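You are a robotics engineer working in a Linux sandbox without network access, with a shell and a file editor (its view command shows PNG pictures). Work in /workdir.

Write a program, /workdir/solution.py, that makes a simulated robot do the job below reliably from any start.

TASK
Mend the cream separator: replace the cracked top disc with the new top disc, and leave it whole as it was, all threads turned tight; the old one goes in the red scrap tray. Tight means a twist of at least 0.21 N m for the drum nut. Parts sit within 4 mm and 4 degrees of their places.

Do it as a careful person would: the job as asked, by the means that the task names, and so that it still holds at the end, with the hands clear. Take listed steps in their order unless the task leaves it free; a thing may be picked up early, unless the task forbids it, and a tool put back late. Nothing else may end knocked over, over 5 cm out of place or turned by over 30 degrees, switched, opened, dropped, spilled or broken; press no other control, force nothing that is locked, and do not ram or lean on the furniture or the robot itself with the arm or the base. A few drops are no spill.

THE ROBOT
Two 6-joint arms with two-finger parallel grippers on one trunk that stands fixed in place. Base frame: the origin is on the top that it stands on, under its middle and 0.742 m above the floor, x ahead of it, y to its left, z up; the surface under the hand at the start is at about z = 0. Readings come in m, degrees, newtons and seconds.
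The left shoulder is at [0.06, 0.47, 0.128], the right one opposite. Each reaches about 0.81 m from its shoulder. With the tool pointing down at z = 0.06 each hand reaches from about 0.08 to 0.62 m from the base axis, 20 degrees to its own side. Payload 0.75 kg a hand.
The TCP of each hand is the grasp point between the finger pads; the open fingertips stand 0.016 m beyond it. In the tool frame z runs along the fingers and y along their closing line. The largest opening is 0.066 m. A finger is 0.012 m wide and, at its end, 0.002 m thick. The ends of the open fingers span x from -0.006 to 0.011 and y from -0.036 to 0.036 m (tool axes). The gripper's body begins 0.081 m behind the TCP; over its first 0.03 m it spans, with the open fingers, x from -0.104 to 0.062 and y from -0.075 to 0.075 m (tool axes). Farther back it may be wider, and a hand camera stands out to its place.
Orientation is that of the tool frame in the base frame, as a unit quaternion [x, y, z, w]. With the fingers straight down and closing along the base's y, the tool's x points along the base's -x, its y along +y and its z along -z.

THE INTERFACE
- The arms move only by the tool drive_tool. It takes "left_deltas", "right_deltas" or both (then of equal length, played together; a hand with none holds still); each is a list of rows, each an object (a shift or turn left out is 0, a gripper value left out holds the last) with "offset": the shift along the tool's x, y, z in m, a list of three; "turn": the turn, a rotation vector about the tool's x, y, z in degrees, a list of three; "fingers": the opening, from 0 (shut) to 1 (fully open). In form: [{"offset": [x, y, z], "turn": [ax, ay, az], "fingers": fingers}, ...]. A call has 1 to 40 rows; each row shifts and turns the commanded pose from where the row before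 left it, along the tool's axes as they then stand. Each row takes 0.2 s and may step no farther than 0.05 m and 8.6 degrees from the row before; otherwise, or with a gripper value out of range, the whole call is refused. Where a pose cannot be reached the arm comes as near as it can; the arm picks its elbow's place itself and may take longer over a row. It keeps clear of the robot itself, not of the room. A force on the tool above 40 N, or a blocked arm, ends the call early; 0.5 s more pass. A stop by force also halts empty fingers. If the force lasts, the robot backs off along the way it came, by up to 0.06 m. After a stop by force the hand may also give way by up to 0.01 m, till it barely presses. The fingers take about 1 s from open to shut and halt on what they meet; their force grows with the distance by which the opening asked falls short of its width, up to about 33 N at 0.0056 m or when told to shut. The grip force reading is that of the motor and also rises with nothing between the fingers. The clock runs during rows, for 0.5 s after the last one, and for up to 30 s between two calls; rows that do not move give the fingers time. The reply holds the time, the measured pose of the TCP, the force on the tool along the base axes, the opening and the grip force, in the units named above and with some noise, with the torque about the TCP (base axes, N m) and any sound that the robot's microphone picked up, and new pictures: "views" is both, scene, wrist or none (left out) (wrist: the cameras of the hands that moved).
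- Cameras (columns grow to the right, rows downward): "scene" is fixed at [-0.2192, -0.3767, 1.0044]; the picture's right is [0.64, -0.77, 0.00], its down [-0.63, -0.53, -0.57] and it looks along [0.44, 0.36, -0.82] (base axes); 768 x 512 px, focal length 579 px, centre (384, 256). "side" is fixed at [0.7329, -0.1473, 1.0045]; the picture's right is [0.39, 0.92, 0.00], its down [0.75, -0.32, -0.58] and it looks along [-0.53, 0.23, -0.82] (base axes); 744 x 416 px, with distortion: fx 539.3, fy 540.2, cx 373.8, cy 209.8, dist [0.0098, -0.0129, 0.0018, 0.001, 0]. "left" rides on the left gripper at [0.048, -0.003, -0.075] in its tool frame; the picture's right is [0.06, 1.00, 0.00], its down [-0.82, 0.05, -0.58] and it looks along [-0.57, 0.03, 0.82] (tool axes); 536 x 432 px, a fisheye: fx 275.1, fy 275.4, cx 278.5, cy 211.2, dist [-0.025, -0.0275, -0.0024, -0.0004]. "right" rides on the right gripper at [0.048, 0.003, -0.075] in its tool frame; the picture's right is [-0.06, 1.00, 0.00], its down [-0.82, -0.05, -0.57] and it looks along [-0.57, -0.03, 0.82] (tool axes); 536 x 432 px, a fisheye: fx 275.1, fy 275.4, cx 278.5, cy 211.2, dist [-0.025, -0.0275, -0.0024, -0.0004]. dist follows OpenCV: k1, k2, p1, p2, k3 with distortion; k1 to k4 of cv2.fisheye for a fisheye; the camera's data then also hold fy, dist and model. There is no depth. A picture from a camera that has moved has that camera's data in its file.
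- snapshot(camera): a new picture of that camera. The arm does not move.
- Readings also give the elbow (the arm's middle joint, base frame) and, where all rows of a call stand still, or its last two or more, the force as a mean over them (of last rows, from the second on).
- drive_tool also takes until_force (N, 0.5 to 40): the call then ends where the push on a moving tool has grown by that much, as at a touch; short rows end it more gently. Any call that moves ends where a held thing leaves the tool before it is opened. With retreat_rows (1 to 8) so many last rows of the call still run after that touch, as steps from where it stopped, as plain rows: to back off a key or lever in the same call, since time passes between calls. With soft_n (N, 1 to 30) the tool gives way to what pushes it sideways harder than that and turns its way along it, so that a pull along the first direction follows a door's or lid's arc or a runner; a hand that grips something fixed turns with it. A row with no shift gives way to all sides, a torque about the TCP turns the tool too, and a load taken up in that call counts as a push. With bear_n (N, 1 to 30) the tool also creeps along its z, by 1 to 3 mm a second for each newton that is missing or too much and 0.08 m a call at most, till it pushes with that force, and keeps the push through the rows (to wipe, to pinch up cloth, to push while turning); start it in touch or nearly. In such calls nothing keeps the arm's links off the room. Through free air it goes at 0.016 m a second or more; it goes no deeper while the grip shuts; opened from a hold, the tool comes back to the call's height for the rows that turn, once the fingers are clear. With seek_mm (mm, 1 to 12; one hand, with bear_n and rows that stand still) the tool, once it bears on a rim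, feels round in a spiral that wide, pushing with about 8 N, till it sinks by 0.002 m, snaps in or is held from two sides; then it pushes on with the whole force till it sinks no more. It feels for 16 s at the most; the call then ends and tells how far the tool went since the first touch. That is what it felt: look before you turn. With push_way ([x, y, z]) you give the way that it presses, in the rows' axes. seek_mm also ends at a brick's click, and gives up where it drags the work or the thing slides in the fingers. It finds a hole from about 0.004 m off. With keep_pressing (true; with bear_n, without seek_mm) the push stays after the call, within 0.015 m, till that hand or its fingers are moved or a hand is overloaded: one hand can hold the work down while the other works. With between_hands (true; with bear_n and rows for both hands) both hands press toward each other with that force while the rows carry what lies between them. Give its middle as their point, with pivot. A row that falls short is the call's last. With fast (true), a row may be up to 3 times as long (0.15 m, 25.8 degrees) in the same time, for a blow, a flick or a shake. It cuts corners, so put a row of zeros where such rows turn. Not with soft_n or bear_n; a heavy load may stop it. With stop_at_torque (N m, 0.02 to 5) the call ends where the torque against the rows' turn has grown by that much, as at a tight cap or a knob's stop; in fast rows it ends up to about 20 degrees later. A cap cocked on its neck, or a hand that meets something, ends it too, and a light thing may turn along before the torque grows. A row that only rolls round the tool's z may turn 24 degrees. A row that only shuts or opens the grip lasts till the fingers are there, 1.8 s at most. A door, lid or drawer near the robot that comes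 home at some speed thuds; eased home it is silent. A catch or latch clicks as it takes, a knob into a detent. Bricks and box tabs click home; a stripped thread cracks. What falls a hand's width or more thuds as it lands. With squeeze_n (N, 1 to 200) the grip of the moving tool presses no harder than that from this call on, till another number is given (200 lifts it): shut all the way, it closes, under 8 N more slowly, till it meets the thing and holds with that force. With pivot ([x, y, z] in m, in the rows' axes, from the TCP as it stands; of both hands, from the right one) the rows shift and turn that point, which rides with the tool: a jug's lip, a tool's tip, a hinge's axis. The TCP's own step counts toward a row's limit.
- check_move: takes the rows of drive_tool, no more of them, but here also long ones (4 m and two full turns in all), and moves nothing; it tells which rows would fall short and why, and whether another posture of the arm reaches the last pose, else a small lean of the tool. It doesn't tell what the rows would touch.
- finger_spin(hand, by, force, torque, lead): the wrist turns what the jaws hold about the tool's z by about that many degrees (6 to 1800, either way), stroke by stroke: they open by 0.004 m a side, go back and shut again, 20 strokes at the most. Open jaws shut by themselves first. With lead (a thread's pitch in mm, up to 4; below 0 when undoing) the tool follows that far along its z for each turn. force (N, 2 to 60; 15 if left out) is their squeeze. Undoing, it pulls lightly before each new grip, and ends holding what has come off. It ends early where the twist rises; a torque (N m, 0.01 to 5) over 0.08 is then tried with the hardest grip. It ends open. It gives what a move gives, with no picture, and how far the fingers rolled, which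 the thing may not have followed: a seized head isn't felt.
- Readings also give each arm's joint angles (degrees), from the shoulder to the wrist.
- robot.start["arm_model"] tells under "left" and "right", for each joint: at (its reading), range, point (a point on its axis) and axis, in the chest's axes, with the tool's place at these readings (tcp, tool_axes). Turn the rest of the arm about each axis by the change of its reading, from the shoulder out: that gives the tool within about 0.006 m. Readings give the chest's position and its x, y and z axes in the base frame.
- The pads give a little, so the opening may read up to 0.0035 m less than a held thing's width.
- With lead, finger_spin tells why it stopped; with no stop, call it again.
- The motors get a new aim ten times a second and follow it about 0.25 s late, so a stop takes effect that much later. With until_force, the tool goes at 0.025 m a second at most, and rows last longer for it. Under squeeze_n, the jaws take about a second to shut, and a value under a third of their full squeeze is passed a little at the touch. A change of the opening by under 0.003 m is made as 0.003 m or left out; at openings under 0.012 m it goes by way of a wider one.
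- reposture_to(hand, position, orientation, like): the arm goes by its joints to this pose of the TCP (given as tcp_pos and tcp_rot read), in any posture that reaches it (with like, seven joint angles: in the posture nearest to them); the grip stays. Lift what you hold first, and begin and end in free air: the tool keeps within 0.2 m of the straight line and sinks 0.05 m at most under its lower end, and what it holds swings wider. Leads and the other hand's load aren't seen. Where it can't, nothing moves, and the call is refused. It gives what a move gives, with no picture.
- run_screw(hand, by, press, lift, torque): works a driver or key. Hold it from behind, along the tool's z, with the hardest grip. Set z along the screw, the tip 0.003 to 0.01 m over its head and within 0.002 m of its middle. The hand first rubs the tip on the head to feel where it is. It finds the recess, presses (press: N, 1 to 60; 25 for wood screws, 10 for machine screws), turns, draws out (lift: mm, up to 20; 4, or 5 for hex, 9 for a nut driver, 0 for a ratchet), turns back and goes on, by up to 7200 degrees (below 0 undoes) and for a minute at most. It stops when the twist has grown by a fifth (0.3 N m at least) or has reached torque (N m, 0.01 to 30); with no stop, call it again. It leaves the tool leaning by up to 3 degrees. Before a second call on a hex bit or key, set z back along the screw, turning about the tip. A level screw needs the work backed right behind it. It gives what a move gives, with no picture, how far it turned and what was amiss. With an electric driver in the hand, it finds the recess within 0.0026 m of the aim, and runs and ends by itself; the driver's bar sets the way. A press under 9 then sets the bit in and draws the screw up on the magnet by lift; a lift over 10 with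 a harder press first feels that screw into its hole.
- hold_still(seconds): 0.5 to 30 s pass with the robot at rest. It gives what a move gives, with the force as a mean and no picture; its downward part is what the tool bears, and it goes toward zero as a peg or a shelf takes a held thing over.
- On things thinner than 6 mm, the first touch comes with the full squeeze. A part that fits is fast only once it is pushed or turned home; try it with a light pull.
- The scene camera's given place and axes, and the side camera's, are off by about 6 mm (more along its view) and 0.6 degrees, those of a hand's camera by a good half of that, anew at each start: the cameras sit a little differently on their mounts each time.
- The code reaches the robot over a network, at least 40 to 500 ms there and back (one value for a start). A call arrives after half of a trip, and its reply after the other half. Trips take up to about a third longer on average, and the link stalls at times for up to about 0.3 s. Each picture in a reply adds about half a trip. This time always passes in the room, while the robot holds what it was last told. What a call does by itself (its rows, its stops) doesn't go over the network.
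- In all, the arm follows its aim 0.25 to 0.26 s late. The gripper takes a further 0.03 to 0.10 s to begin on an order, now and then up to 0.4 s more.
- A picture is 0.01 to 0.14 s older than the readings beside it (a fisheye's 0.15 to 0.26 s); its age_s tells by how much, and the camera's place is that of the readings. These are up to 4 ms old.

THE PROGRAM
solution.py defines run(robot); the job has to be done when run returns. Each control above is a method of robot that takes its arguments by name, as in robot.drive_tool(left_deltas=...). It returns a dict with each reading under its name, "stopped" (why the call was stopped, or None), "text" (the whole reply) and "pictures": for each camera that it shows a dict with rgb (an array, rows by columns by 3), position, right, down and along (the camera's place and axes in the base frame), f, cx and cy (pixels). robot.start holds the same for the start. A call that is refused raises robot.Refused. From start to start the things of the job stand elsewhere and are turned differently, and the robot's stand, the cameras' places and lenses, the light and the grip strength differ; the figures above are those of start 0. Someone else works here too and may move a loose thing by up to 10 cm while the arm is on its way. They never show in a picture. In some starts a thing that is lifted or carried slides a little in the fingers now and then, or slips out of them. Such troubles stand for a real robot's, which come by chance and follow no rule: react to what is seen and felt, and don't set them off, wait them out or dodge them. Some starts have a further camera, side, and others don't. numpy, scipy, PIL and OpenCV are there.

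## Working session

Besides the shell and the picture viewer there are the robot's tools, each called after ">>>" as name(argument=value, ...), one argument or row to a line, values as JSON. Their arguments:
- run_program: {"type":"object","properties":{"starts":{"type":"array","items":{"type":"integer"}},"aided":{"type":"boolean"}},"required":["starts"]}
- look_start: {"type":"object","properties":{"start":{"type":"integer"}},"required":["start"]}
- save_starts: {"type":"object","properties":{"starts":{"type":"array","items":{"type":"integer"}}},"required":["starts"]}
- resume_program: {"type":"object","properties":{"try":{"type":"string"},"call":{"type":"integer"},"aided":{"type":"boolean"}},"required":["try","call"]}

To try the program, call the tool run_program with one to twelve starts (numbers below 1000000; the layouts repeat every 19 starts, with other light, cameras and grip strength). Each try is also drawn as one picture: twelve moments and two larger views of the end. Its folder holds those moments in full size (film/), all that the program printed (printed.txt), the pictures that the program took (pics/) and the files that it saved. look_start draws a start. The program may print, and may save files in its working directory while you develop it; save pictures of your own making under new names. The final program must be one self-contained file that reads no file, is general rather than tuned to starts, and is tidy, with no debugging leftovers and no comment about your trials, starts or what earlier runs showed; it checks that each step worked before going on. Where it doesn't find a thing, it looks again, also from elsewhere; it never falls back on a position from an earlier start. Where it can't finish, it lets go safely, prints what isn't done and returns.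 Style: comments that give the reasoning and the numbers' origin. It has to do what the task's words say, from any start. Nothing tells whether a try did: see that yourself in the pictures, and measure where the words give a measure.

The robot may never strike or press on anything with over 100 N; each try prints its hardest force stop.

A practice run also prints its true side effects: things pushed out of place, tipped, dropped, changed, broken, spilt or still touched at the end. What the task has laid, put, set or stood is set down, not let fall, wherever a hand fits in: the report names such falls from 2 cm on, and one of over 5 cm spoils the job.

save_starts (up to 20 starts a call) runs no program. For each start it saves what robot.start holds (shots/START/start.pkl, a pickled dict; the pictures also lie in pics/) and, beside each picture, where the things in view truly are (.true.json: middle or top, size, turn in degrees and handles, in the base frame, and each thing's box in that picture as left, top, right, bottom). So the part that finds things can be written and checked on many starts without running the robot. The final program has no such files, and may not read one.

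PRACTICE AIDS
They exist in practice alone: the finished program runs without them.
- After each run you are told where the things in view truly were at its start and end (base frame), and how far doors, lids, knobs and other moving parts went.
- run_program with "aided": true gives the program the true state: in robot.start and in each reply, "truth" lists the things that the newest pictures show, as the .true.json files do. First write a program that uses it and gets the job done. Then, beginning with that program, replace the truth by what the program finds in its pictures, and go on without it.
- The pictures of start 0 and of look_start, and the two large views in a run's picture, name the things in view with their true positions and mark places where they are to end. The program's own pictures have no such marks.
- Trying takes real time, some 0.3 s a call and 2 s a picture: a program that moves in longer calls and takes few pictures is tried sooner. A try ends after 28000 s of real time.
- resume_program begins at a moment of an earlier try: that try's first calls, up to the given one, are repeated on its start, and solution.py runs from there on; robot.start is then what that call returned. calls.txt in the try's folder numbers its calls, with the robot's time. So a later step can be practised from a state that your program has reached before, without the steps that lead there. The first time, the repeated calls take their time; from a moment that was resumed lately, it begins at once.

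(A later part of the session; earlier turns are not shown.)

>>> run_program(
  starts=[9,10,11,12,13,14,15,16,17,18,6,2],
  aided=true,
)

```text
start 9: the program ran to its end; ended at 1005 s after 759 calls; force stops 0; side effects: none; picture: runs/019_start9/film.png
truly, at the start (base frame, m): new top disc middle [0.235, -0.095, 0.029], turned 18.0 degrees; skim milk spout middle [0.346, 0.069, 0.102], turned 110.0 degrees; cream spout middle [0.346, 0.021, 0.139], turned -110.0 degrees; milk bowl middle [0.355, 0.045, 0.193], turned -90.0 degrees; scrap top [0.27, -0.25, 0.016], turned -90.0 degrees; red scrap tray middle [0.27, -0.25, 0.026], turned -90.0 degrees; separator leaflet middle [0.631, 0.27, 0.133], turned -91.0 degrees
truly, at the end (base frame, m): skim milk spout middle [0.348, 0.068, 0.102], turned 110.0 degrees; cream spout middle [0.348, 0.019, 0.139], turned -107.0 degrees; milk bowl middle [0.358, 0.045, 0.193], turned -89.0 degrees; cracked top disc middle [0.271, -0.248, 0.033], turned -93.0 degrees; scrap top [0.27, -0.25, 0.016], turned -90.0 degrees; red scrap tray middle [0.27, -0.25, 0.026], turned -90.0 degrees; separator leaflet middle [0.631, 0.27, 0.133], turned -91.0 degrees
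[352] The new disc is held up 22 mm above its place.
[385] The new disc is held up 18 mm above its place.
[425] The new disc is held up 19 mm above its place.
[425] Looking again, since the new disc doesn't go down.
[458] The new disc is held up 19 mm above its place.
[759] The separator is mended.
calls 759 clock 1004.9 real 1965 cpu 112

start 10: the program ran to its end; ended at 925 s after 587 calls; force stops 0; side effects: none; picture: runs/019_start10/film.png
truly, at the start (base frame, m): new top disc middle [0.176, -0.189, 0.024], turned -19.0 degrees; skim milk spout middle [0.346, -0.03, 0.102], turned 110.0 degrees; cream spout middle [0.346, -0.079, 0.139], turned -110.0 degrees; milk bowl middle [0.355, -0.055, 0.193], turned -90.0 degrees; scrap top [0.316, -0.266, 0.016], turned -24.0 degrees; red scrap tray middle [0.316, -0.266, 0.026], turned -24.0 degrees; separator base middle [0.355, -0.055, 0.084], turned -90.0 degrees
truly, at the end (base frame, m): skim milk spout middle [0.348, -0.032, 0.102], turned 110.0 degrees; cream spout middle [0.348, -0.082, 0.139], turned -110.0 degrees; milk bowl middle [0.356, -0.057, 0.193], turned -89.0 degrees; cracked top disc middle [0.316, -0.265, 0.033], turned -85.0 degrees; scrap top [0.316, -0.266, 0.016], turned -24.0 degrees; red scrap tray middle [0.316, -0.266, 0.026], turned -24.0 degrees
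[52] Looking again, since the base doesn't show where it was.
[587] The separator is mended.
calls 587 clock 924.7 real 1729 cpu 96

start 11: the program ran to its end; ended at 621 s after 374 calls; force stops 0; side effects: none; picture: runs/019_start11/film.png
truly, at the start (base frame, m): new top disc middle [0.18, -0.174, 0.024], turned -36.0 degrees; skim milk spout middle [0.346, -0.03, 0.102], turned 110.0 degrees; cream spout middle [0.346, -0.079, 0.139], turned -110.0 degrees; milk bowl middle [0.355, -0.055, 0.193], turned -90.0 degrees; scrap top [0.27, -0.35, 0.016], turned -90.0 degrees; red scrap tray middle [0.27, -0.35, 0.026], turned -90.0 degrees; separator base middle [0.355, -0.055, 0.084], turned -90.0 degrees
truly, at the end (base frame, m): new top disc middle [0.355, -0.055, 0.119], turned -50.0 degrees; drum hood middle [0.355, -0.055, 0.123], turned -105.0 degrees; skim milk spout middle [0.277, 0.277, 0.032], turned 91.0 degrees; cream spout middle [0.423, -0.205, 0.036], turned -150.0 degrees; milk bowl middle [0.44, -0.357, 0.05], turned -91.0 degrees; drum nut middle [0.349, -0.165, 0.018], turned 73.0 degrees; cracked top disc middle [0.271, -0.349, 0.033], turned -92.0 degrees; scrap top [0.27, -0.35, 0.016], turned -90.0 degrees; red scrap tray middle [0.27, -0.35, 0.026], turned -90.0 degrees
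[359] Looking again, since the nut doesn't show where it was.
[364] The nut has been moved.
[364] Looking again, since no hand can take the nut.
[366] Looking again, since no hand can take the nut.
[368] Looking again, since no hand can take the nut.
[370] Looking again, since no hand can take the nut.
[372] Looking again, since no hand can take the nut.
[374] Not done, as these aren't in place: nut, blue spout, yellow spout, bowl.
calls 374 clock 620.9 real 1095 cpu 75

start 12: the program ran to its end; ended at 944 s after 608 calls; force stops 0; side effects: none; picture: runs/019_start12/film.png
truly, at the start (base frame, m): new top disc middle [0.228, -0.093, 0.029], turned -164.0 degrees; skim milk spout middle [0.346, 0.069, 0.102], turned 110.0 degrees; cream spout middle [0.346, 0.021, 0.139], turned -110.0 degrees; milk bowl middle [0.355, 0.045, 0.193], turned -90.0 degrees; scrap top [0.27, -0.25, 0.016], turned -90.0 degrees; red scrap tray middle [0.27, -0.25, 0.026], turned -90.0 degrees; separator leaflet middle [0.63, 0.321, 0.133], turned -91.0 degrees
truly, at the end (base frame, m): skim milk spout middle [0.347, 0.07, 0.102], turned 110.0 degrees; cream spout middle [0.347, 0.021, 0.139], turned -110.0 degrees; milk bowl middle [0.355, 0.045, 0.193], turned -90.0 degrees; cracked top disc middle [0.258, -0.249, 0.033], turned -121.0 degrees; scrap top [0.27, -0.25, 0.016], turned -90.0 degrees; red scrap tray middle [0.27, -0.25, 0.026], turned -90.0 degrees; separator leaflet middle [0.63, 0.321, 0.133], turned -91.0 degrees
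[257] Looking again, since the tray doesn't show where it was.
[310] The new disc is held up 20 mm above its place.
[608] The separator is mended.
calls 608 clock 944.2 real 1841 cpu 102

start 13: the program ran to its end; ended at 934 s after 638 calls; force stops 0; side effects: none; picture: runs/019_start13/film.png
truly, at the start (base frame, m): new top disc middle [0.25, -0.122, 0.029], turned 87.0 degrees; skim milk spout middle [0.346, 0.069, 0.102], turned 110.0 degrees; cream spout middle [0.346, 0.021, 0.139], turned -110.0 degrees; milk bowl middle [0.355, 0.045, 0.193], turned -90.0 degrees; scrap top [0.27, -0.25, 0.016], turned -90.0 degrees; red scrap tray middle [0.27, -0.25, 0.026], turned -90.0 degrees; separator leaflet middle [0.634, 0.274, 0.133], turned -90.0 degrees
truly, at the end (base frame, m): skim milk spout middle [0.344, 0.069, 0.102], turned 113.0 degrees; cream spout middle [0.347, 0.021, 0.139], turned -109.0 degrees; milk bowl middle [0.356, 0.045, 0.193], turned -73.0 degrees; cracked top disc middle [0.27, -0.25, 0.033], turned -94.0 degrees; scrap top [0.27, -0.25, 0.016], turned -90.0 degrees; red scrap tray middle [0.27, -0.25, 0.026], turned -90.0 degrees; separator leaflet middle [0.634, 0.274, 0.133], turned -90.0 degrees
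[202] Looking again, since things have been moved on the way.
[638] The separator is mended.
calls 638 clock 933.6 real 1823 cpu 108

start 14: the program ran to its end; ended at 1022 s after 652 calls; force stops 0; side effects: none; picture: runs/019_start14/film.png
truly, at the start (base frame, m): new top disc middle [0.206, -0.109, 0.029], turned 54.0 degrees; skim milk spout middle [0.346, -0.031, 0.102], turned 110.0 degrees; cream spout middle [0.346, -0.079, 0.139], turned -110.0 degrees; milk bowl middle [0.355, -0.055, 0.193], turned -90.0 degrees; scrap top [0.27, -0.35, 0.016], turned -90.0 degrees; red scrap tray middle [0.27, -0.35, 0.026], turned -90.0 degrees; separator base middle [0.355, -0.055, 0.084], turned -90.0 degrees; separator board middle [0.355, -0.055, 0.006], turned -90.0 degrees
truly, at the end (base frame, m): drum hood middle [0.355, -0.056, 0.123], turned -64.0 degrees; skim milk spout middle [0.346, -0.032, 0.102], turned 110.0 degrees; cream spout middle [0.346, -0.081, 0.139], turned -109.0 degrees; milk bowl middle [0.355, -0.054, 0.193], turned -87.0 degrees; drum nut middle [0.355, -0.055, 0.15], turned 157.0 degrees; cracked top disc middle [0.27, -0.349, 0.033], turned -105.0 degrees; scrap top [0.27, -0.35, 0.016], turned -90.0 degrees; red scrap tray middle [0.27, -0.35, 0.026], turned -90.0 degrees
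[652] The separator is mended.
calls 652 clock 1022.3 real 1869 cpu 97

start 15: the program ran to its end; ended at 1061 s after 626 calls; force stops 0; side effects: none; picture: runs/019_start15/film.png
truly, at the start (base frame, m): new top disc middle [0.232, -0.192, 0.029], turned -169.0 degrees; skim milk spout middle [0.346, -0.031, 0.102], turned 110.0 degrees; cream spout middle [0.346, -0.079, 0.139], turned -110.0 degrees; milk bowl middle [0.355, -0.055, 0.193], turned -90.0 degrees; scrap top [0.27, -0.35, 0.016], turned -90.0 degrees; red scrap tray middle [0.27, -0.35, 0.026], turned -90.0 degrees; separator base middle [0.355, -0.055, 0.084], turned -90.0 degrees; separator board middle [0.355, -0.055, 0.006], turned -90.0 degrees
truly, at the end (base frame, m): drum hood middle [0.354, -0.055, 0.123], turned -104.0 degrees; skim milk spout middle [0.347, -0.031, 0.102], turned 109.0 degrees; cream spout middle [0.347, -0.08, 0.139], turned -107.0 degrees; milk bowl middle [0.356, -0.053, 0.193], turned -86.0 degrees; drum nut middle [0.354, -0.056, 0.15], turned 134.0 degrees; cracked top disc middle [0.269, -0.35, 0.033], turned -88.0 degrees; scrap top [0.27, -0.35, 0.016], turned -90.0 degrees; red scrap tray middle [0.27, -0.35, 0.026], turned -90.0 degrees
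[298] Looking again, since the new disc doesn't show where it was.
[303] The new disc has been moved.
[626] The separator is mended.
calls 626 clock 1060.5 real 1930 cpu 100

start 16: the program ran to its end; ended at 1265 s after 694 calls; force stops 0; side effects: none; picture: runs/019_start16/film.png
truly, at the start (base frame, m): new top disc middle [0.204, -0.11, 0.029], turned 123.0 degrees; skim milk spout middle [0.346, 0.069, 0.102], turned 110.0 degrees; cream spout middle [0.346, 0.021, 0.139], turned -110.0 degrees; milk bowl middle [0.355, 0.045, 0.193], turned -90.0 degrees; scrap top [0.27, -0.25, 0.016], turned -90.0 degrees; red scrap tray middle [0.27, -0.25, 0.026], turned -90.0 degrees; separator leaflet middle [0.625, 0.265, 0.133], turned -90.0 degrees
truly, at the end (base frame, m): skim milk spout middle [0.345, 0.069, 0.102], turned 112.0 degrees; cream spout middle [0.361, 0.07, 0.139], turned 76.0 degrees; milk bowl middle [0.355, 0.045, 0.193], turned -74.0 degrees; cracked top disc middle [0.269, -0.25, 0.033], turned -94.0 degrees; scrap top [0.27, -0.25, 0.016], turned -90.0 degrees; red scrap tray middle [0.27, -0.25, 0.026], turned -90.0 degrees; separator leaflet middle [0.625, 0.265, 0.133], turned -90.0 degrees
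[209] Looking again, since the nut has slipped out of the fingers.
[219] The blue spout has been moved.
[562] Looking again, since the yellow spout doesn't show where it was.
[567] The yellow spout has been moved.
[597] Looking again, since the yellow spout needs another grip.
[694] The separator is mended.
calls 694 clock 1265.1 real 2253 cpu 112

start 17: the program ran to its end; ended at 1244 s after 947 calls; force stops 0; side effects: none; picture: runs/019_start17/film.png
truly, at the start (base frame, m): new top disc middle [0.253, -0.141, 0.029], turned 93.0 degrees; skim milk spout middle [0.346, 0.069, 0.102], turned 110.0 degrees; cream spout middle [0.346, 0.021, 0.139], turned -110.0 degrees; milk bowl middle [0.355, 0.045, 0.193], turned -90.0 degrees; scrap top [0.27, -0.25, 0.016], turned -90.0 degrees; red scrap tray middle [0.27, -0.25, 0.026], turned -90.0 degrees
truly, at the end (base frame, m): skim milk spout middle [0.345, 0.069, 0.102], turned 112.0 degrees; cream spout middle [0.345, 0.021, 0.139], turned -111.0 degrees; milk bowl middle [0.356, 0.044, 0.193], turned -72.0 degrees; cracked top disc middle [0.27, -0.248, 0.033], turned -89.0 degrees; scrap top [0.27, -0.25, 0.016], turned -90.0 degrees; red scrap tray middle [0.27, -0.25, 0.026], turned -90.0 degrees; separator leaflet middle [0.627, 0.26, 0.133], turned -90.0 degrees
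[705] Looking again, since the bowl doesn't show where it was.
[710] The bowl has been moved.
[947] The separator is mended.
calls 947 clock 1243.6 real 2252 cpu 163

start 18: the program ran to its end; ended at 809 s after 601 calls; force stops 0; side effects: none; picture: runs/019_start18/film.png
truly, at the start (base frame, m): new top disc middle [0.329, -0.228, 0.029], turned -87.0 degrees; skim milk spout middle [0.346, -0.03, 0.102], turned 110.0 degrees; cream spout middle [0.346, -0.079, 0.139], turned -110.0 degrees; milk bowl middle [0.355, -0.055, 0.193], turned -90.0 degrees; scrap top [0.27, -0.35, 0.016], turned -90.0 degrees; red scrap tray middle [0.27, -0.35, 0.026], turned -90.0 degrees; separator base middle [0.355, -0.055, 0.084], turned -90.0 degrees; separator board middle [0.355, -0.055, 0.006], turned -90.0 degrees
truly, at the end (base frame, m): drum hood middle [0.355, -0.056, 0.123], turned -90.0 degrees; skim milk spout middle [0.347, -0.031, 0.102], turned 110.0 degrees; cream spout middle [0.348, -0.078, 0.139], turned -110.0 degrees; milk bowl middle [0.356, -0.054, 0.193], turned -74.0 degrees; drum nut middle [0.355, -0.055, 0.15], turned 175.0 degrees; cracked top disc middle [0.273, -0.35, 0.033], turned -91.0 degrees; scrap top [0.27, -0.35, 0.016], turned -90.0 degrees; red scrap tray middle [0.27, -0.35, 0.026], turned -90.0 degrees
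[601] The separator is mended.
calls 601 clock 809.4 real 1529 cpu 92

start 6: the program ran to its end; ended at 1033 s after 681 calls; force stops 0; side effects: none; picture: runs/019_start6/film.png
truly, at the start (base frame, m): new top disc middle [0.214, -0.145, 0.029], turned 161.0 degrees; skim milk spout middle [0.346, -0.03, 0.102], turned 110.0 degrees; cream spout middle [0.346, -0.079, 0.139], turned -110.0 degrees; milk bowl middle [0.355, -0.055, 0.193], turned -90.0 degrees; scrap top [0.27, -0.35, 0.016], turned -90.0 degrees; red scrap tray middle [0.27, -0.35, 0.026], turned -90.0 degrees; separator base middle [0.355, -0.055, 0.084], turned -90.0 degrees
truly, at the end (base frame, m): drum hood middle [0.356, -0.056, 0.123], turned -106.0 degrees; skim milk spout middle [0.347, -0.031, 0.102], turned 110.0 degrees; cream spout middle [0.347, -0.081, 0.139], turned -110.0 degrees; milk bowl middle [0.357, -0.056, 0.193], turned -91.0 degrees; drum nut middle [0.355, -0.056, 0.15], turned -163.0 degrees; cracked top disc middle [0.271, -0.349, 0.033], turned -92.0 degrees; scrap top [0.27, -0.35, 0.016], turned -90.0 degrees; red scrap tray middle [0.27, -0.35, 0.026], turned -90.0 degrees
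[292] Looking again, since the new disc has slipped out of the fingers.
[548] Looking again, since the blue spout has slipped out of the fingers.
[681] The separator is mended.
calls 681 clock 1032.5 real 1934 cpu 102

start 2: the program ran to its end; ended at 410 s after 284 calls; force stops 0; side effects: none; picture: runs/019_start2/film.png
truly, at the start (base frame, m): new top disc middle [0.176, -0.202, 0.024], turned -79.0 degrees; skim milk spout middle [0.346, -0.03, 0.102], turned 110.0 degrees; cream spout middle [0.346, -0.079, 0.139], turned -110.0 degrees; milk bowl middle [0.355, -0.055, 0.193], turned -90.0 degrees; scrap top [0.27, -0.35, 0.016], turned -90.0 degrees; red scrap tray middle [0.27, -0.35, 0.026], turned -90.0 degrees; separator base middle [0.355, -0.055, 0.084], turned -90.0 degrees
truly, at the end (base frame, m): new top disc middle [0.176, -0.202, 0.024], turned -79.0 degrees; drum hood middle [0.354, -0.054, 0.123], turned -90.0 degrees; skim milk spout middle [0.284, 0.28, 0.032], turned 89.0 degrees; cream spout middle [0.26, -0.177, 0.036], turned 151.0 degrees; milk bowl middle [0.432, -0.279, 0.05], turned -91.0 degrees; drum nut middle [0.424, -0.161, 0.018], turned -57.0 degrees; scrap top [0.27, -0.35, 0.016], turned -90.0 degrees; red scrap tray middle [0.27, -0.35, 0.026], turned -90.0 degrees
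[193] Looking again, since the nut has slipped out of the fingers.
[213] Looking again, since the grip on the nut reads 0.0 mm.
[231] Looking again, since the grip on the nut reads 0.0 mm.
[246] Looking again, since the grip on the nut reads 0.0 mm.
[263] Looking again, since the grip on the nut reads 0.0 mm.
[280] Looking again, since the grip on the nut reads 0.0 mm.
[284] Not done, as these aren't in place: old disc, new disc, nut, blue spout, yellow spout, bowl.
calls 284 clock 409.6 real 712 cpu 62
```

```bash
cd /workdir; cat > dev/lg.sh <<'EOF'
#!/bin/sh
# lg.sh run from to : log lines between two call numbers
awk -v a=$2 -v b=$3 '{ if ($1 ~ /^[0-9]+$/) n=$1; else if ($1=="==") n=$2; if (n>=a && n<=b) print }' /workdir/runs/$1/log.txt | sed -E 's/ T \[[^]]*\]//; s/  +/ /g' | cut -c1-${4:-230}
EOF
chmod +x dev/lg.sh; dev/lg.sh 019_start2 183 214; echo; dev/lg.sh 019_start16 200 222
```

```text
 183 264s r 16 d [0. 0. 0.] [ 0. 0. 300.] -> [356.9 -58.4 172.4] F [2.3, 2.0, 1.1] op 45.7 0.1 j 149.9 
 == 183 align right nut 
 see hand True 88/0.82/n447/z0.8 base [355.2 -55.6 12.2] tilt 0.1 yaw 1.2 [err [ 0. -1. 0.] tilt 0 yaw -90.0] 
 nut [355.1 -55.4 154.1] tilt 0.1 yaw 1.2 [err [ 0. -0. 0.] tilt 0 yaw -161.0]
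 miss [-0.7 -0.7 0.5] 0.8 deg True
 == 184 shut right nut
 185 266s r 2 d [0 0 0] [0 0 0] 0.0 -> [356.5 -58.3 172.1] F [1.2, 1.9, 2.1] op 26.7 32.7 j 150.1 
 == 185 stroke right 
 186 269s r 16 d [ 0. 0. -1.5] [ 0. 0. -300.] -> [357.4 -59.1 172.7] F [1.5, 2.3, 0.5] op 26.7 32.8 j -149.5 
 see hand True 77/0.80/n364/z2.0 base [355.6 -55.8 12.2] tilt 0.1 yaw 1.2 [err [ 1. -1. 0.] tilt 0 yaw -90.0] 
 see hand True 7/0.73/n28/z2.5 PIPE yellow spout [ 284.5 -193. 12.1] tilt 0.1 yaw 149.8 [err [ 2. -3. -0.] tilt 0 yaw 151.0] seat -110.0
 nut [355.7 -55.3 154.6] tilt 0.1 yaw 1.2 [err [ 2. -0. -0.] tilt 1 yaw 138.0]
 NUT 10.4 True -0.03
 == 187 comes_off right
 == 187 take_up right nut
 188 271s r 4 d [-0.2 0.2 -9. ] [-0. 0. -0.] {'until_force': 10} -> [356.2 -60.7 179.4] F [-1.6, -3.5, -2.3] op 26.7 32.5 j -149.8 
 189 272s r 2 d [ 1.9 -0.2 -2.2] [0.3 0.3 0.1] {'until_force': 10} -> [357. -59.4 184.4] F [-2.5, -3.7, -2.4] op 26.7 32.7 j -149.9 
 see hand True 28/0.88/n100/z0.4 nut [355.4 -55.8 166.3] tilt 1.1 yaw 1.5 [err [ 1. -1. 0.] tilt 1 yaw 138.0] 
 see hand True 54/0.79/n268/z0.9 base [356.1 -55.5 12.2] tilt 0.1 yaw 1.2 [err [ 1. -0. 0.] tilt 0 yaw -90.0] 
 see hand True 8/0.66/n28/z1.4 PIPE yellow spout [ 284.5 -192.8 12.1] tilt 0.1 yaw 149.8 [err [ 2. -3. -0.] tilt 0 yaw 151.0] seat -110.0
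 held rel aim [ -0.6 -0.4 154. ] [-0.4 -1. 0.3]
 PULL 22.0 True
 == 190 travel right 
 191 273s r 2 d [ -0.3 0.2 -10. ] [-0. 0. -0.] -> [357.1 -59.6 195.4] F [-2.8, -4.5, -2.7] op 26.7 33.1 j -149.9 
 192 274s r 2 d [0.2 0.7 0.9] [-0. -0.2 -0.1] -> [357.1 -59.4 195. ] F [-1.2, -4.3, -1.9] op 26.7 33.4 j -149.9 
 == 192 transfer nut board
 == 192 fetch nut board
 == 192 put right nut board 
 == 192 bring right nut board 
 == 192 travel right 
 193 278s r 40 d [ 17.4 -30.4 1.3] [ -0.2 0.1 274. ] -> [383. -82.8 183.1] F [3.1, 3.1, 0.8] op 0.0 24.9 j -76.1 stopped in row 12 (right hand): the held thing left the tool; the commanded pose is now the measured one 
>>> Looking again, since the nut has slipped out of the fingers.
 == 193 take_stock
 == 193 go_home left
 == 193 retrieve right
 194 280s r 2 d [0 0 0] [0 0 0] 0.6969696969696969 -> [383.1 -82.9 181.4] F [2.6, 2.0, 0.4] op 45.7 0.1 j -76.1 
 == 194 travel right 
 195 282s r 3 d [ 0.4 1.5 -30.3] [ 0. 0. -0.] -> [382.5 -83.4 215.4] F [-2.9, -3.8, -1.3] op 45.7 0.1 j -76.2 
 196 282s r 2 d [-0.1 -1. 3.6] [-0.5 0.1 -0. ] -> [382.6 -83.3 213.5] F [-2.5, -3.5, -2.0] op 45.7 0.0 j -76.2 
 see hand True 1/0.32/n86/z1.7 18/0.82/n96/z3.8 nut [365.6 -67.6 161.5] tilt 0.1 yaw -75.9 [err [-58. 93. 150.] tilt 180 yaw -57.0] rel [ 9.5 -12. 17.3] [ 0.1 0. -77.1] 
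 == 199 go_home right
 == 199 travel right 
 200 288s r 24 d [309.4 19.5 -75.2] [ -0.2 -1.8 116.6] -> [ 280.5 -430.1 300.6] F [1.7, 0.4, 1.4] op 45.7 0.0 j -0.4 
 missing False 42/0.73/n182/z1.6 39/0.74/n143/z1.9 base [356. -56. 12.2] tilt 0.1 yaw 1.2
 missing False 22/0.87/n69/z1.0 18/0.77/n66/z1.0 tray [ 274.1 -354.6 11.8] tilt 0.0 yaw 89.7 [err [ 4. -5. -0.] tilt 0 yaw -90.0]
 missing False 18/0.86/n48/z0.3 14/0.83/n36/z0.2 new disc [ 181.4 -204.8 9.2] tilt 16.5 yaw -0.0 [err [ 1. -3. 1.] tilt 16 yaw -79.0]
 missing False 10/0.87/n19/z0.2 28/0.77/n172/z0.5 blue spout [284.3 251.7 11.7] tilt 0.2 yaw 89.7 [err [ 1. -2. -0.] tilt 0 yaw 89.0]
 missing False 32/0.83/n178/z0.8 29/0.78/n176/z0.9 yellow spout [ 284.5 -192.8 12.1] tilt 0.1 yaw 149.8 [err [ 2. -3. -0.] tilt 0 yaw 151.0]
 missing False 26/0.80/n119/z0.8 28/0.77/n161/z0.9 bowl [ 432.2 -282.5 12.7] tilt 0.2 yaw 0.6 [err [ 0. -3. 0.] tilt 0 yaw -91.0]
 see fixed True 10/0.87/n19/z0.2 PIPE blue spout [284.5 251.6 11.7] tilt 0.2 yaw 89.7 [err [ 1. -2. -0.] tilt 0 yaw 89.0] seat 110.3
 see fixed True 10/0.83/n25/z1.4 PIPE yellow spout [ 282.9 -193.8 12.1] tilt 0.1 yaw 150.0 [err [ 0. -4. -0.] tilt 0 yaw 151.0] seat -110.0
 see fixed True 7/0.80/n14/z0.4 PIPE blue spout [284.3 251.7 11.7] tilt 0.2 yaw 89.6 [err [ 1. -2. -0.] tilt 0 yaw 89.0] seat 110.3
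 see fixed True 7/0.83/n14/z0.4 PIPE yellow spout [ 283.1 -194. 12. ] tilt 0.1 yaw 150.0 [err [ 0. -4. -0.] tilt 0 yaw 151.0] seat -110.0
 STOCK ['old disc'] old disc [-0. 0. 0.] [-0. -0. -0.] | hood [ 0.1 0. -0. ] [-0.1 -0. 0. ] | nut [ 9.5 -11.9 17.3] [ 0.1 0. -77.1]
 == 202 advance old disc new disc hood nut blue spout yellow spout bowl
 == 202 unscrew
 == 202 nut_arm
 == 202 grip_nut right 
 == 202 reach right nut 
 203 290s r 2 d [0 0 0] [0 0 0] 0.6969696969696969 -> [ 280.3 -430.2 300.4] F [1.7, 0.2, 0.5] op 45.7 0.2 j -0.4 
 == 203 travel right 
 204 295s r 20 d [113.5 296.2 87.5] [ 0.5 -1.1 107.5] -> [369.1 -75.8 207.8] F [-3.1, -4.2, -1.8] op 45.7 0.0 j 149.4 
 see hand True 54/0.65/n373/z2.1 base [355.4 -54.8 12.2] tilt 0.1 yaw 1.2 [err [0. 0. 0.] tilt 0 yaw -90.0] 
 nut [366.1 -66.8 162.1] tilt 0.3 yaw -77.2 [err [-58. 94. 150.] tilt 180 yaw -57.0]
 == 205 align right nut 
 206 297s r 2 d [ 5.5 -3.4 6.2] [-0.2 0.2 1.2] -> [367.3 -69.8 202.1] F [1.2, 0.8, 1.5] op 45.7 0.1 j 151.7 
 see hand True 57/0.64/n421/z1.8 57/0.64/n420/z1.6 base [355.3 -54.8 12.2] tilt 0.1 yaw 1.2 [err [0. 0. 0.] tilt 0 yaw -90.0] 
 see hand False -inf/0.00/n0/z0.0 -7/0.30/n8/z3.7 PIPE yellow spout [ 283.1 -194.1 12. ] tilt 0.1 yaw 150.0 [err [ 0. -4. -0.] tilt 0 yaw 151.0] seat -110.0
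 nut [365.8 -66.9 162.1] tilt 0.3 yaw -77.6 [err [-58. 94. 150.] tilt 180 yaw -57.0]
 miss [-1.1 -0.7 -0.9] 0.5 deg True
 208 299s r 4 d [-0.6 -0.8 11.9] [ 0.3 -0.3 -0. ] {'until_force': 10} -> [366.8 -69.2 189.1] F [0.6, 0.7, 0.1] op 45.7 0.0 j 151.9 
 209 300s r 3 d [-1.3 0.4 6.8] [ 0. 0.1 -0.1] {'until_force': 10} -> [366. -69.8 174.2] F [2.7, 3.7, 0.8] op 45.7 0.1 j 151.6 
 lower left -8.2
 == 209 align right nut 
 210 301s r 2 d [-1.1 0.8 -7.1] [-0.3 0.7 0.1] -> [365.8 -70.1 176.3] F [2.7, 4.4, 0.4] op 45.7 0.0 j 151.5 
 211 302s r 2 d [-0.7 1. -5. ] [-0.4 0.6 0.2] -> [366. -71.2 181.3] F [3.1, 4.3, -0.1] op 45.7 0.0 j 151.4 
 see hand True 59/0.64/n452/z1.8 60/0.64/n454/z1.8 base [355.3 -54.8 12.2] tilt 0.1 yaw 1.2 [err [0. 0. 0.] tilt 0 yaw -90.0] 
 nut [365.8 -66.9 162.2] tilt 0.2 yaw -77.7 [err [-58. 94. 150.] tilt 180 yaw -57.0]
 miss [0.3 0.6 0.3] 0.5 deg True
 == 212 shut right nut
 213 304s r 2 d [0 0 0] [0 0 0] 0.0 -> [366.3 -71.2 181.8] F [1.9, 2.2, 0.4] op 0.0 24.7 j 151.4 
>>> Looking again, since the grip on the nut reads 0.0 mm.
 == 213 take_stock
 == 213 go_home left
 214 306s r 2 d [0 0 0] [0 0 0] 0.6969696969696969 -> [366.4 -71.2 182.3] F [1.3, 2.2, 0.2] op 46.2 0.1 j 151.4 
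 == 214 go_home right
 == 214 travel right 

 200 380s l 5 d [-0.2 0.1 -9. ] [ 0. -0. 0.] {'until_force': 10} -> [355.1 49.9 187.8] F [-2.0, 2.0, -1.9] op 28.6 33.1 j 151.8 
 201 381s l 2 d [ 0.3 -0.3 3. ] [-0.2 -0.5 -0. ] {'until_force': 10} -> [355.1 49.8 188.1] F [-0.3, -0.8, 0.0] op 28.6 32.7 j 151.8 
 see hand True 25/0.80/n105/z0.4 nut [347.1 43. 168.8] tilt 0.3 yaw 0.1 [err [-7. -3. -0.] tilt 0 yaw 135.0] 
 see hand True 50/0.75/n276/z1.0 base [348.4 42.3 12.2] tilt 0.1 yaw 0.0 [err [-7. -3. 0.] tilt 0 yaw -90.0] 
 see hand True 6/0.86/n11/z0.4 PIPE blue spout [437.6 357.7 11.9] tilt 0.0 yaw 120.2 [err [ 5. -2. -0.] tilt 0 yaw 123.0] seat 110.5
 held rel aim [ -1.6 0.6 156.5] [-0.1 0.2 0. ]
 PULL 24.5 True
 == 202 travel left 
 203 384s l 2 d [-0.1 0.1 -7.5] [ 0. -0. 0.] -> [354.6 50.5 198.3] F [-2.5, 3.1, -2.6] op 28.6 32.6 j 151.8 
 204 385s l 2 d [0.6 0.1 2.2] [-0.1 -0.5 -0.1] -> [355.1 50.3 196.5] F [-3.2, 3.6, -1.9] op 28.6 33.1 j 152.3 
 == 204 transfer nut board
 == 204 fetch nut board
 == 204 put left nut board 
 == 204 bring left nut board 
 == 204 travel left 
 205 388s l 11 d [-179.8 31.4 1.8] [ 0.2 0.7 60.4] -> [391.3 238.4 190.7] F [2.7, -2.1, 0.0] op 28.6 33.0 j 71.5 
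 see hand True 24/0.78/n106/z0.8 nut [389.7 231.7 171.2] tilt 0.5 yaw -60.3 [err [-1. -4. -1.] tilt 1 yaw 74.0] 
 see hand True 10/0.74/n31/z1.4 base [348. 42.4 12.2] tilt 0.1 yaw 0.1 [err [-7. -3. 0.] tilt 0 yaw -90.0] 
 see hand True 26/0.88/n115/z2.7 blue spout [436.4 355.4 12.1] tilt 0.1 yaw 120.2 [err [ 4. -5. 0.] tilt 0 yaw 123.0] 
 see hand True 33/0.84/n280/z2.9 bowl [266.7 347.1 12.2] tilt 0.1 yaw 0.1 [err [ 4. 0. -0.] tilt 0 yaw -90.0] 
 held rel aim [ 45. 186.4 171.6] [ -0.4 -0. -60.3]
 missing False 43/0.80/n166/z0.8 42/0.80/n160/z1.0 base [348.4 42.5 12.2] tilt 0.1 yaw 0.1 [err [-7. -2. 0.] tilt 0 yaw -90.0]
 missing False 22/0.83/n76/z0.9 20/0.74/n89/z0.8 tray [ 260.6 -255.5 11.8] tilt 0.1 yaw -89.8 [err [-9. -6. -0.] tilt 0 yaw -90.0]
 missing False 17/0.83/n47/z0.1 15/0.74/n49/z0.1 new disc [ 195.5 -113.6 12. ] tilt 0.0 yaw -0.0 [err [-8. -4. -0.] tilt 0 yaw 123.0]
 missing False 8/0.50/n63/z1.4 7/0.43/n101/z1.4 blue spout [436.6 354.9 11.9] tilt 0.2 yaw 120.1 [err [ 4. -5. -0.] tilt 0 yaw 123.0]
 missing False 30/0.82/n162/z0.3 28/0.77/n189/z1.3 yellow spout [ 417.1 -167.2 12.2] tilt 0.1 yaw -89.7 [err [-8. -2. -0.] tilt 0 yaw -90.0]
 missing False 6/0.60/n33/z1.9 4/0.60/n134/z5.2 bowl [266.7 347.1 12.2] tilt 0.1 yaw 0.1 [err [ 4. 0. -0.] tilt 0 yaw -90.0]
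 see fixed False 3/0.40/n26/z0.3 5/0.56/n26/z1.5 PIPE blue spout [436.6 354.9 11.9] tilt 0.2 yaw 120.1 [err [ 4. -5. -0.] tilt 0 yaw 123.0] seat 110.6
 see fixed True 5/0.82/n11/z0.6 PIPE yellow spout [ 417. -166.3 12.2] tilt 0.1 yaw -89.7 [err [-8. -1. -0.] tilt 0 yaw -90.0] seat -109.9
 see fixed False -1/0.24/n8/z1.1 -inf/0.00/n7/z1.4 PIPE blue spout [436.6 354.9 12. ] tilt 0.2 yaw 120.1 [err [ 4. -5. -0.] tilt 0 yaw 123.0] seat 110.6
 see fixed True 10/0.78/n27/z0.8 PIPE yellow spout [ 417.3 -167.1 12.2] tilt 0.1 yaw -89.7 [err [-8. -2. -0.] tilt 0 yaw -90.0] seat -109.9
 209 394s l 6 d [ -0.4 -3.3 129.5] [-0.2 -0.4 -0.5] -> [391.6 235.2 69.2] F [0.8, -0.4, 1.1] op 0.0 25.7 j 72.5 stopped in row 6 (left hand): the held thing left the tool; the commanded pose is now the measured one 
>>> Looking again, since the nut has slipped out of the fingers.
 == 209 take_stock
 == 209 retrieve left
 210 396s l 2 d [0 0 0] [0 0 0] 0.6969696969696969 -> [391.6 235.2 69.1] F [0.0, 0.4, 0.2] op 46.0 0.1 j 72.5 
 == 210 travel left 
 211 399s l 8 d [ 0.8 0.4 -122.9] [0. 0. 0.1] -> [392. 236.1 184.9] F [0.6, 0.0, -0.8] op 46.0 0.0 j 72.4 
 212 400s l 2 d [ 0.7 -0.8 -7.2] [ 1.1 -0.4 0.1] -> [391. 235.2 189.8] F [0.8, -0.6, -0.6] op 46.0 0.1 j 72.7 
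 213 402s l 2 d [-0.7 -0.9 -2.3] [ 0.5 -0.1 0.1] -> [392.2 234.6 192.9] F [0.0, -0.5, -2.2] op 46.0 0.0 j 72.7 
 == 216 go_home left
 == 216 travel left 
 217 407s l 10 d [ 58.9 217.3 -103.9] [-0.3 1.3 44.2] -> [273.9 435.3 301.9] F [1.8, -0.2, 0.6] op 46.0 0.0 j 1.4 
 == 217 go_home right
 missing False 43/0.79/n166/z0.6 42/0.78/n160/z0.7 base [348.4 42.5 12.2] tilt 0.1 yaw 0.1
 missing False 22/0.83/n76/z0.8 20/0.74/n89/z0.8 tray [ 260.6 -255.5 11.8] tilt 0.1 yaw -89.8 [err [-9. -5. -0.] tilt 0 yaw -90.0]
 missing False 17/0.83/n47/z0.1 15/0.74/n49/z0.1 new disc [ 195.6 -113.6 12. ] tilt 0.0 yaw -0.0 [err [-8. -4. -0.] tilt 0 yaw 123.0]
 missing True -inf/0.00/n0/z0.0 8/0.45/n135/z2.0 blue spout [436.7 354.9 12. ] tilt 0.2 yaw 120.1 [err [ 4. -5. -0.] tilt 0 yaw 123.0]
 FIND True 3/0.31/n196/z0.4 -0/0.25/n136/z0.2 4/0.38/n68/z1.3 -9/0.08/n95/z1.4 -8/0.08/n122/z0.9 25/0.78/n121/z0.5 -inf/0.00/n0/z0.0 19/0.71/n139/z2.8 -inf/0.00/n2/z0.0 4/0.34/n127/z0.3 6/0.74/n135/z6.1 -inf/0.00/n0/z0.0 blue spou
 missing False 30/0.82/n162/z0.3 28/0.77/n189/z1.3 yellow spout [ 417.3 -167.1 12.2] tilt 0.2 yaw -89.7 [err [-8. -2. -0.] tilt 0 yaw -90.0]
 missing False 4/0.67/n21/z2.4 10/0.67/n134/z4.7 bowl [266.7 347.1 12.2] tilt 0.1 yaw 0.0 [err [ 4. 0. -0.] tilt 0 yaw -90.0]
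 see fixed True 5/0.83/n11/z0.5 PIPE yellow spout [ 417.1 -166.3 12.1] tilt 0.2 yaw -89.7 [err [-8. -1. -0.] tilt 0 yaw -90.0] seat -109.9
 see fixed True 10/0.77/n27/z0.8 PIPE yellow spout [ 417.3 -167.2 12.1] tilt 0.2 yaw -89.7 [err [-8. -2. -0.] tilt 0 yaw -90.0] seat -109.9
>>> The blue spout has been moved.
 == 219 search nut
 FIND True 10/0.84/n22/z0.1 10/0.84/n21/z0.5 1/0.31/n21/z0.6 3/0.45/n22/z0.4 4/0.48/n21/z0.5 2/0.45/n21/z1.7 10/0.86/n21/z0.1 10/0.84/n22/z0.6 -0/0.25/n23/z0.6 -1/0.21/n23/z1.0 2/0.34/n22/z0.3 2/0.36/n20/z0.2 nut [379.4 230.7 11.9
 STOCK ['old disc'] old disc [-0. 0. 0.] [ 0. -0. -0.] | hood [ 0.1 -0.1 -0.1] [-0.1 -0.1 -0. ]
 == 221 advance old disc new disc hood nut blue spout yellow spout bowl
 == 221 transfer hood board
 == 221 fetch hood board
 == 221 pick left hood 
 == 221 reach left hood 
 222 417s l 2 d [0 0 0] [0 0 0] 0.8484848484848485 -> [273. 435.4 301.4] F [1.6, -0.5, 0.5] op 56.1 0.1 j 1.4 
 == 222 travel left 
```

```bash
cd /workdir; dev/lg.sh 019_start6 286 304; echo; dev/lg.sh 019_start6 542 560
```

```text
 286 435s r 4 d [ 0.4 -0.6 11.4] [0. 0.1 0. ] {'until_force': 10} -> [ 213.9 -143.4 60.5] F [0.8, 0.7, 1.1] op 46.1 0.1 j 6.6 
 287 437s r 4 d [ 1.7 -1. 8.1] [0. 0.3 0.1] {'until_force': 10} -> [ 214.2 -143.9 52.3] F [0.1, 0.2, 2.0] op 46.1 0.0 j 6.4 
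 lower left 0.1
 == 287 align right new disc 
 see hand True 33/0.81/n246/z1.3 new disc [ 215.2 -147.4 12.2] tilt 0.2 yaw -0.0 [err [ 1. -2. -0.] tilt 0 yaw 161.0] 
 see hand True 14/0.81/n37/z0.6 PIPE yellow spout [ 445.3 -192.2 12.3] tilt 0.2 yaw -149.7 [err [ 2. -4. -0.] tilt 0 yaw -149.0] seat -110.0
 miss [ 0.3 0.2 -1. ] 0.5 deg True
 == 288 shut right new disc
 289 439s r 2 d [0 0 0] [0 0 0] 0.0 -> [ 214.8 -144.3 51.5] F [-1.2, -1.5, 6.8] op 24.3 33.2 j 6.2 
 == 289 take_up right new disc
 == 289 lift right new disc board
 290 441s r 5 d [ -3.9 0.1 -29.6] [-0. 0. -0.] -> [ 212.9 -147.6 71.6] F [-0.1, 0.6, -2.2] op 24.3 33.1 j 6.0 
 see hand True 34/0.86/n194/z0.6 new disc [ 213.7 -151.7 32.7] tilt 0.8 yaw 0.1 [err [ 2. -2. 0.] tilt 1 yaw 162.0] 
 see hand True 14/0.79/n40/z0.3 PIPE yellow spout [ 445.3 -192.2 12.3] tilt 0.2 yaw -149.7 [err [ 2. -4. -0.] tilt 0 yaw -149.0] seat -110.0
 == 291 travel right 
 292 444s r 9 d [ -15.3 0.4 -142.3] [-0. 0. -0.1] -> [ 212.2 -149.3 203.5] F [-0.3, 0.3, -1.5] op 0.0 23.7 j 6.0 stopped in row 8 (right hand): the held thing left the tool; the commanded pose is now the measured one ['heard: thud
>>> Looking again, since the new disc has slipped out of the fingers.
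 == 292 take_stock
 == 292 go_home left
 == 292 retrieve right
 293 445s r 2 d [0 0 0] [0 0 0] 0.6969696969696969 -> [ 212.4 -148.9 204. ] F [1.2, 1.9, 0.7] op 46.1 0.1 j 6.0 
 == 293 travel right 
 294 447s r 3 d [ -3.2 0.1 -28.7] [-0. 0. -0.] -> [ 212. -149. 228.9] F [0.2, -1.1, -1.3] op 46.1 0.1 j 6.0 
 295 448s r 2 d [-0.7 -0.3 -3.9] [-0.1 -0.5 0. ] -> [ 212.3 -148.7 231.4] F [-0.3, -0.2, -2.1] op 46.1 0.0 j 5.9 
 == 298 go_home right
 == 298 travel right 
 299 452s r 11 d [ 120.9 -249.6 -76.9] [ 2.3 4.8 50.4] -> [ 278.9 -431. 293. ] F [-0.1, -0.6, -1.2] op 46.1 0.1 j 0.2 
 missing False 27/0.76/n151/z0.4 28/0.82/n130/z0.2 base [357.1 -58.8 12.1] tilt 0.2 yaw 1.1
 missing False 37/0.80/n119/z1.0 16/0.74/n45/z0.9 tray [ 269.4 -353.9 11.8] tilt 0.1 yaw 89.7 [err [-1. -4. -0.] tilt 0 yaw -90.0]
 missing False 18/0.83/n53/z0.2 18/0.81/n54/z0.4 hood [248.8 46.1 11.6] tilt 0.3 yaw -0.1 [err [ 2. -2. -0.] tilt 0 yaw -91.0]
 missing False 8/0.74/n20/z0.2 10/0.87/n21/z0.2 nut [ 289.2 -201. 12.2] tilt 0.2 yaw -60.1 [err [ 1. -3. 0.] tilt 0 yaw 76.0]
 missing False 10/0.83/n21/z0.4 27/0.82/n137/z1.6 blue spout [288. 253.9 11.2] tilt 0.3 yaw 91.4 [err [ 5. -2. -1.] tilt 0 yaw 90.0]
 missing False 27/0.78/n147/z0.8 30/0.81/n166/z0.1 yellow spout [ 445.3 -192.2 12.3] tilt 0.2 yaw -149.7 [err [ 2. -4. -0.] tilt 0 yaw -149.0]
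 missing False 24/0.75/n118/z0.4 8/0.84/n17/z0.2 bowl [ 435.1 -357.2 13. ] tilt 0.1 yaw 0.3 [err [ 0. -3. 1.] tilt 0 yaw -91.0]
 see fixed True 10/0.83/n21/z0.4 PIPE blue spout [288.9 253.8 11.2] tilt 0.3 yaw 91.5 [err [ 6. -2. -1.] tilt 0 yaw 90.0] seat 110.0
 see fixed True 9/0.77/n22/z0.2 PIPE yellow spout [ 445.4 -192.4 12.3] tilt 0.2 yaw -149.7 [err [ 2. -5. -0.] tilt 0 yaw -149.0] seat -110.0
 see fixed True 6/0.87/n11/z0.9 PIPE blue spout [288. 253.9 11.2] tilt 0.3 yaw 91.3 [err [ 5. -2. -1.] tilt 0 yaw 90.0] seat 110.0
 see fixed True 11/0.81/n25/z0.2 PIPE yellow spout [ 445.3 -192.3 12.3] tilt 0.2 yaw -149.7 [err [ 2. -5. -0.] tilt 0 yaw -149.0] seat -110.0
 == 301 search new disc
 FIND True 17/0.82/n47/z0.1 15/0.76/n48/z0.6 4/0.42/n39/z1.1 -0/0.24/n44/z0.7 5/0.46/n44/z1.5 5/0.42/n47/z0.6 16/0.77/n48/z0.3 17/0.82/n47/z0.6 0/0.30/n47/z1.4 -4/0.14/n43/z1.0 -1/0.22/n43/z1.0 3/0.38/n44/z1.3 new disc [ 211.5 -15
 STOCK ['new disc'] 
 == 303 advance new disc hood nut blue spout yellow spout bowl
 == 303 transfer new disc 
 == 303 fetch new disc 
 == 303 pick right new disc 
 == 303 reach right new disc 
 304 457s r 2 d [0 0 0] [0 0 0] 0.6969696969696969 -> [ 279.1 -431.2 293.9] F [0.1, -0.2, -2.5] op 46.1 0.0 j 0.2 
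 == 304 travel right 

 542 847s l 6 d [ 7. -0.1 17. ] [ 0. -0. 0.1] {'until_force': 10} -> [314.9 305. 62. ] F [-0.1, -1.4, 0.6] op 20.4 0.1 j -3.7 
 543 848s l 3 d [ 3. -1.2 6.9] [ 0.1 -0.2 0. ] {'until_force': 10} -> [314.5 304.9 54.9] F [0.0, -0.4, 2.0] op 20.4 0.0 j -3.9 
 lower left 0.5
 == 543 align left blue spout 
 see hand True 42/0.89/n389/z0.7 blue spout [284.3 253.6 10.9] tilt 0.3 yaw 89.8 [err [ 1. -2. -1.] tilt 0 yaw 90.0] 
 see hand True 18/0.80/n57/z1.2 PIPE blue spout [284.3 253.7 11. ] tilt 0.3 yaw 89.8 [err [ 1. -2. -1.] tilt 0 yaw 90.0] seat 110.0
 miss [-1.1 -0.4 -0.9] 0.2 deg True
 == 544 shut left blue spout
 545 850s l 2 d [0 0 0] [0 0 0] 0.0 -> [314.6 304.7 53.9] F [-1.3, 0.5, 5.4] op 2.4 33.0 j -4.1 
 == 545 take_up left blue spout
 == 545 lift left blue spout board
 546 852s l 5 d [-11.1 1.7 -27.8] [-0.4 0. -0.3] -> [311.4 307.8 76.2] F [0.3, 0.2, -2.1] op 2.4 32.6 j -2.7 
 see hand True 37/0.86/n334/z2.3 blue spout [283.1 253.5 36.7] tilt 2.9 yaw 93.6 [err [ 1. -2. -0.] tilt 3 yaw 94.0] 
 see hand True 16/0.79/n52/z1.2 PIPE blue spout [283. 253.5 36.6] tilt 2.9 yaw 93.5 [err [ 1. -2. -0.] tilt 3 yaw 94.0] seat 110.0
 == 547 travel left 
 548 855s l 8 d [ -49. 6.8 -130.3] [-1.3 -0. -1.5] -> [312.6 311.2 210.6] F [0.0, -0.6, -1.3] op 0.0 23.2 j -0.8 stopped in row 7 (left hand): the held thing left the tool; the commanded pose is now the measured one ['heard: thud'
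>>> Looking again, since the blue spout has slipped out of the fingers.
 == 548 take_stock
 == 548 retrieve left
 549 856s l 2 d [0 0 0] [0 0 0] 0.30303030303030304 -> [312.9 310.9 211.1] F [-0.9, 0.7, 0.4] op 20.1 0.1 j -0.6 
 == 549 travel left 
 550 858s l 3 d [-13. 1.5 -34.3] [-0.2 -0. -0.4] -> [313. 311.9 244.2] F [-0.9, -0.2, -2.4] op 20.1 0.1 j -0.7 
 551 859s l 2 d [-1.8 -0.1 -3.2] [ 0.1 -0.6 -0.3] -> [314.1 311.3 247.7] F [-0.8, 0.8, -2.1] op 20.1 0.1 j -0.2 
 == 554 go_home left
 == 554 travel left 
 555 862s l 6 d [ 69.8 102.5 -66.8] [ -6.1 21. -20.9] -> [279.5 438.6 301.5] F [-2.2, 0.3, -2.0] op 20.1 0.0 j -1.6 
 == 555 go_home right
 missing False 44/0.76/n163/z0.5 48/0.84/n148/z0.4 base [356.6 -59. 11.9] tilt 0.2 yaw 1.1
 missing False 38/0.81/n119/z0.8 15/0.71/n42/z0.6 tray [ 269.1 -353.8 11.8] tilt 0.1 yaw 89.8 [err [-1. -4. -0.] tilt 0 yaw -90.0]
 missing False 27/0.78/n137/z0.7 30/0.81/n166/z0.3 yellow spout [ 444.7 -191.9 12.1] tilt 0.2 yaw -149.6 [err [ 1. -4. -0.] tilt 0 yaw -150.0]
 missing False 24/0.75/n118/z0.4 7/0.88/n12/z0.1 bowl [ 434.8 -356.9 13. ] tilt 0.0 yaw 0.3 [err [-0. -4. 0.] tilt 0 yaw -91.0]
 see fixed True 9/0.75/n22/z0.1 PIPE yellow spout [ 444.7 -192.1 12.1] tilt 0.2 yaw -149.6 [err [ 1. -4. -0.] tilt 0 yaw -150.0] seat -109.9
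 see fixed True 11/0.83/n25/z0.1 PIPE yellow spout [ 444.6 -192.1 12.1] tilt 0.2 yaw -149.6 [err [ 1. -4. -0.] tilt 0 yaw -150.0] seat -109.9
 == 557 search blue spout
 FIND True 3/0.32/n132/z0.6 1/0.29/n140/z1.2 7/0.41/n128/z1.2 2/0.30/n142/z1.2 -4/0.19/n200/z1.4 29/0.83/n139/z0.6 -inf/0.00/n5/z0.0 11/0.50/n120/z1.3 -1/0.23/n132/z0.6 5/0.35/n168/z1.0 -1/0.23/n172/z0.5 blue spout [285. 240.8 12.
 STOCK ['blue spout'] new disc [-0.4 -0.9 -0.1] [-0. -0. -0.1] | hood [ 0.8 -0.4 -0. ] [ -0.2 -0. -15. ] | nut [ 0. 0.1 -0.4] [ 0.2 -0.2 -0. ]
 == 559 advance blue spout yellow spout bowl
 == 559 transfer blue spout 
 == 559 fetch blue spout 
 == 559 pick left blue spout 
 == 559 reach left blue spout 
 560 869s l 2 d [0 0 0] [0 0 0] 0.30303030303030304 -> [279.8 438.8 302.3] F [-1.4, 0.7, -0.4] op 20.1 0.1 j -1.6 
 == 560 travel left 
```

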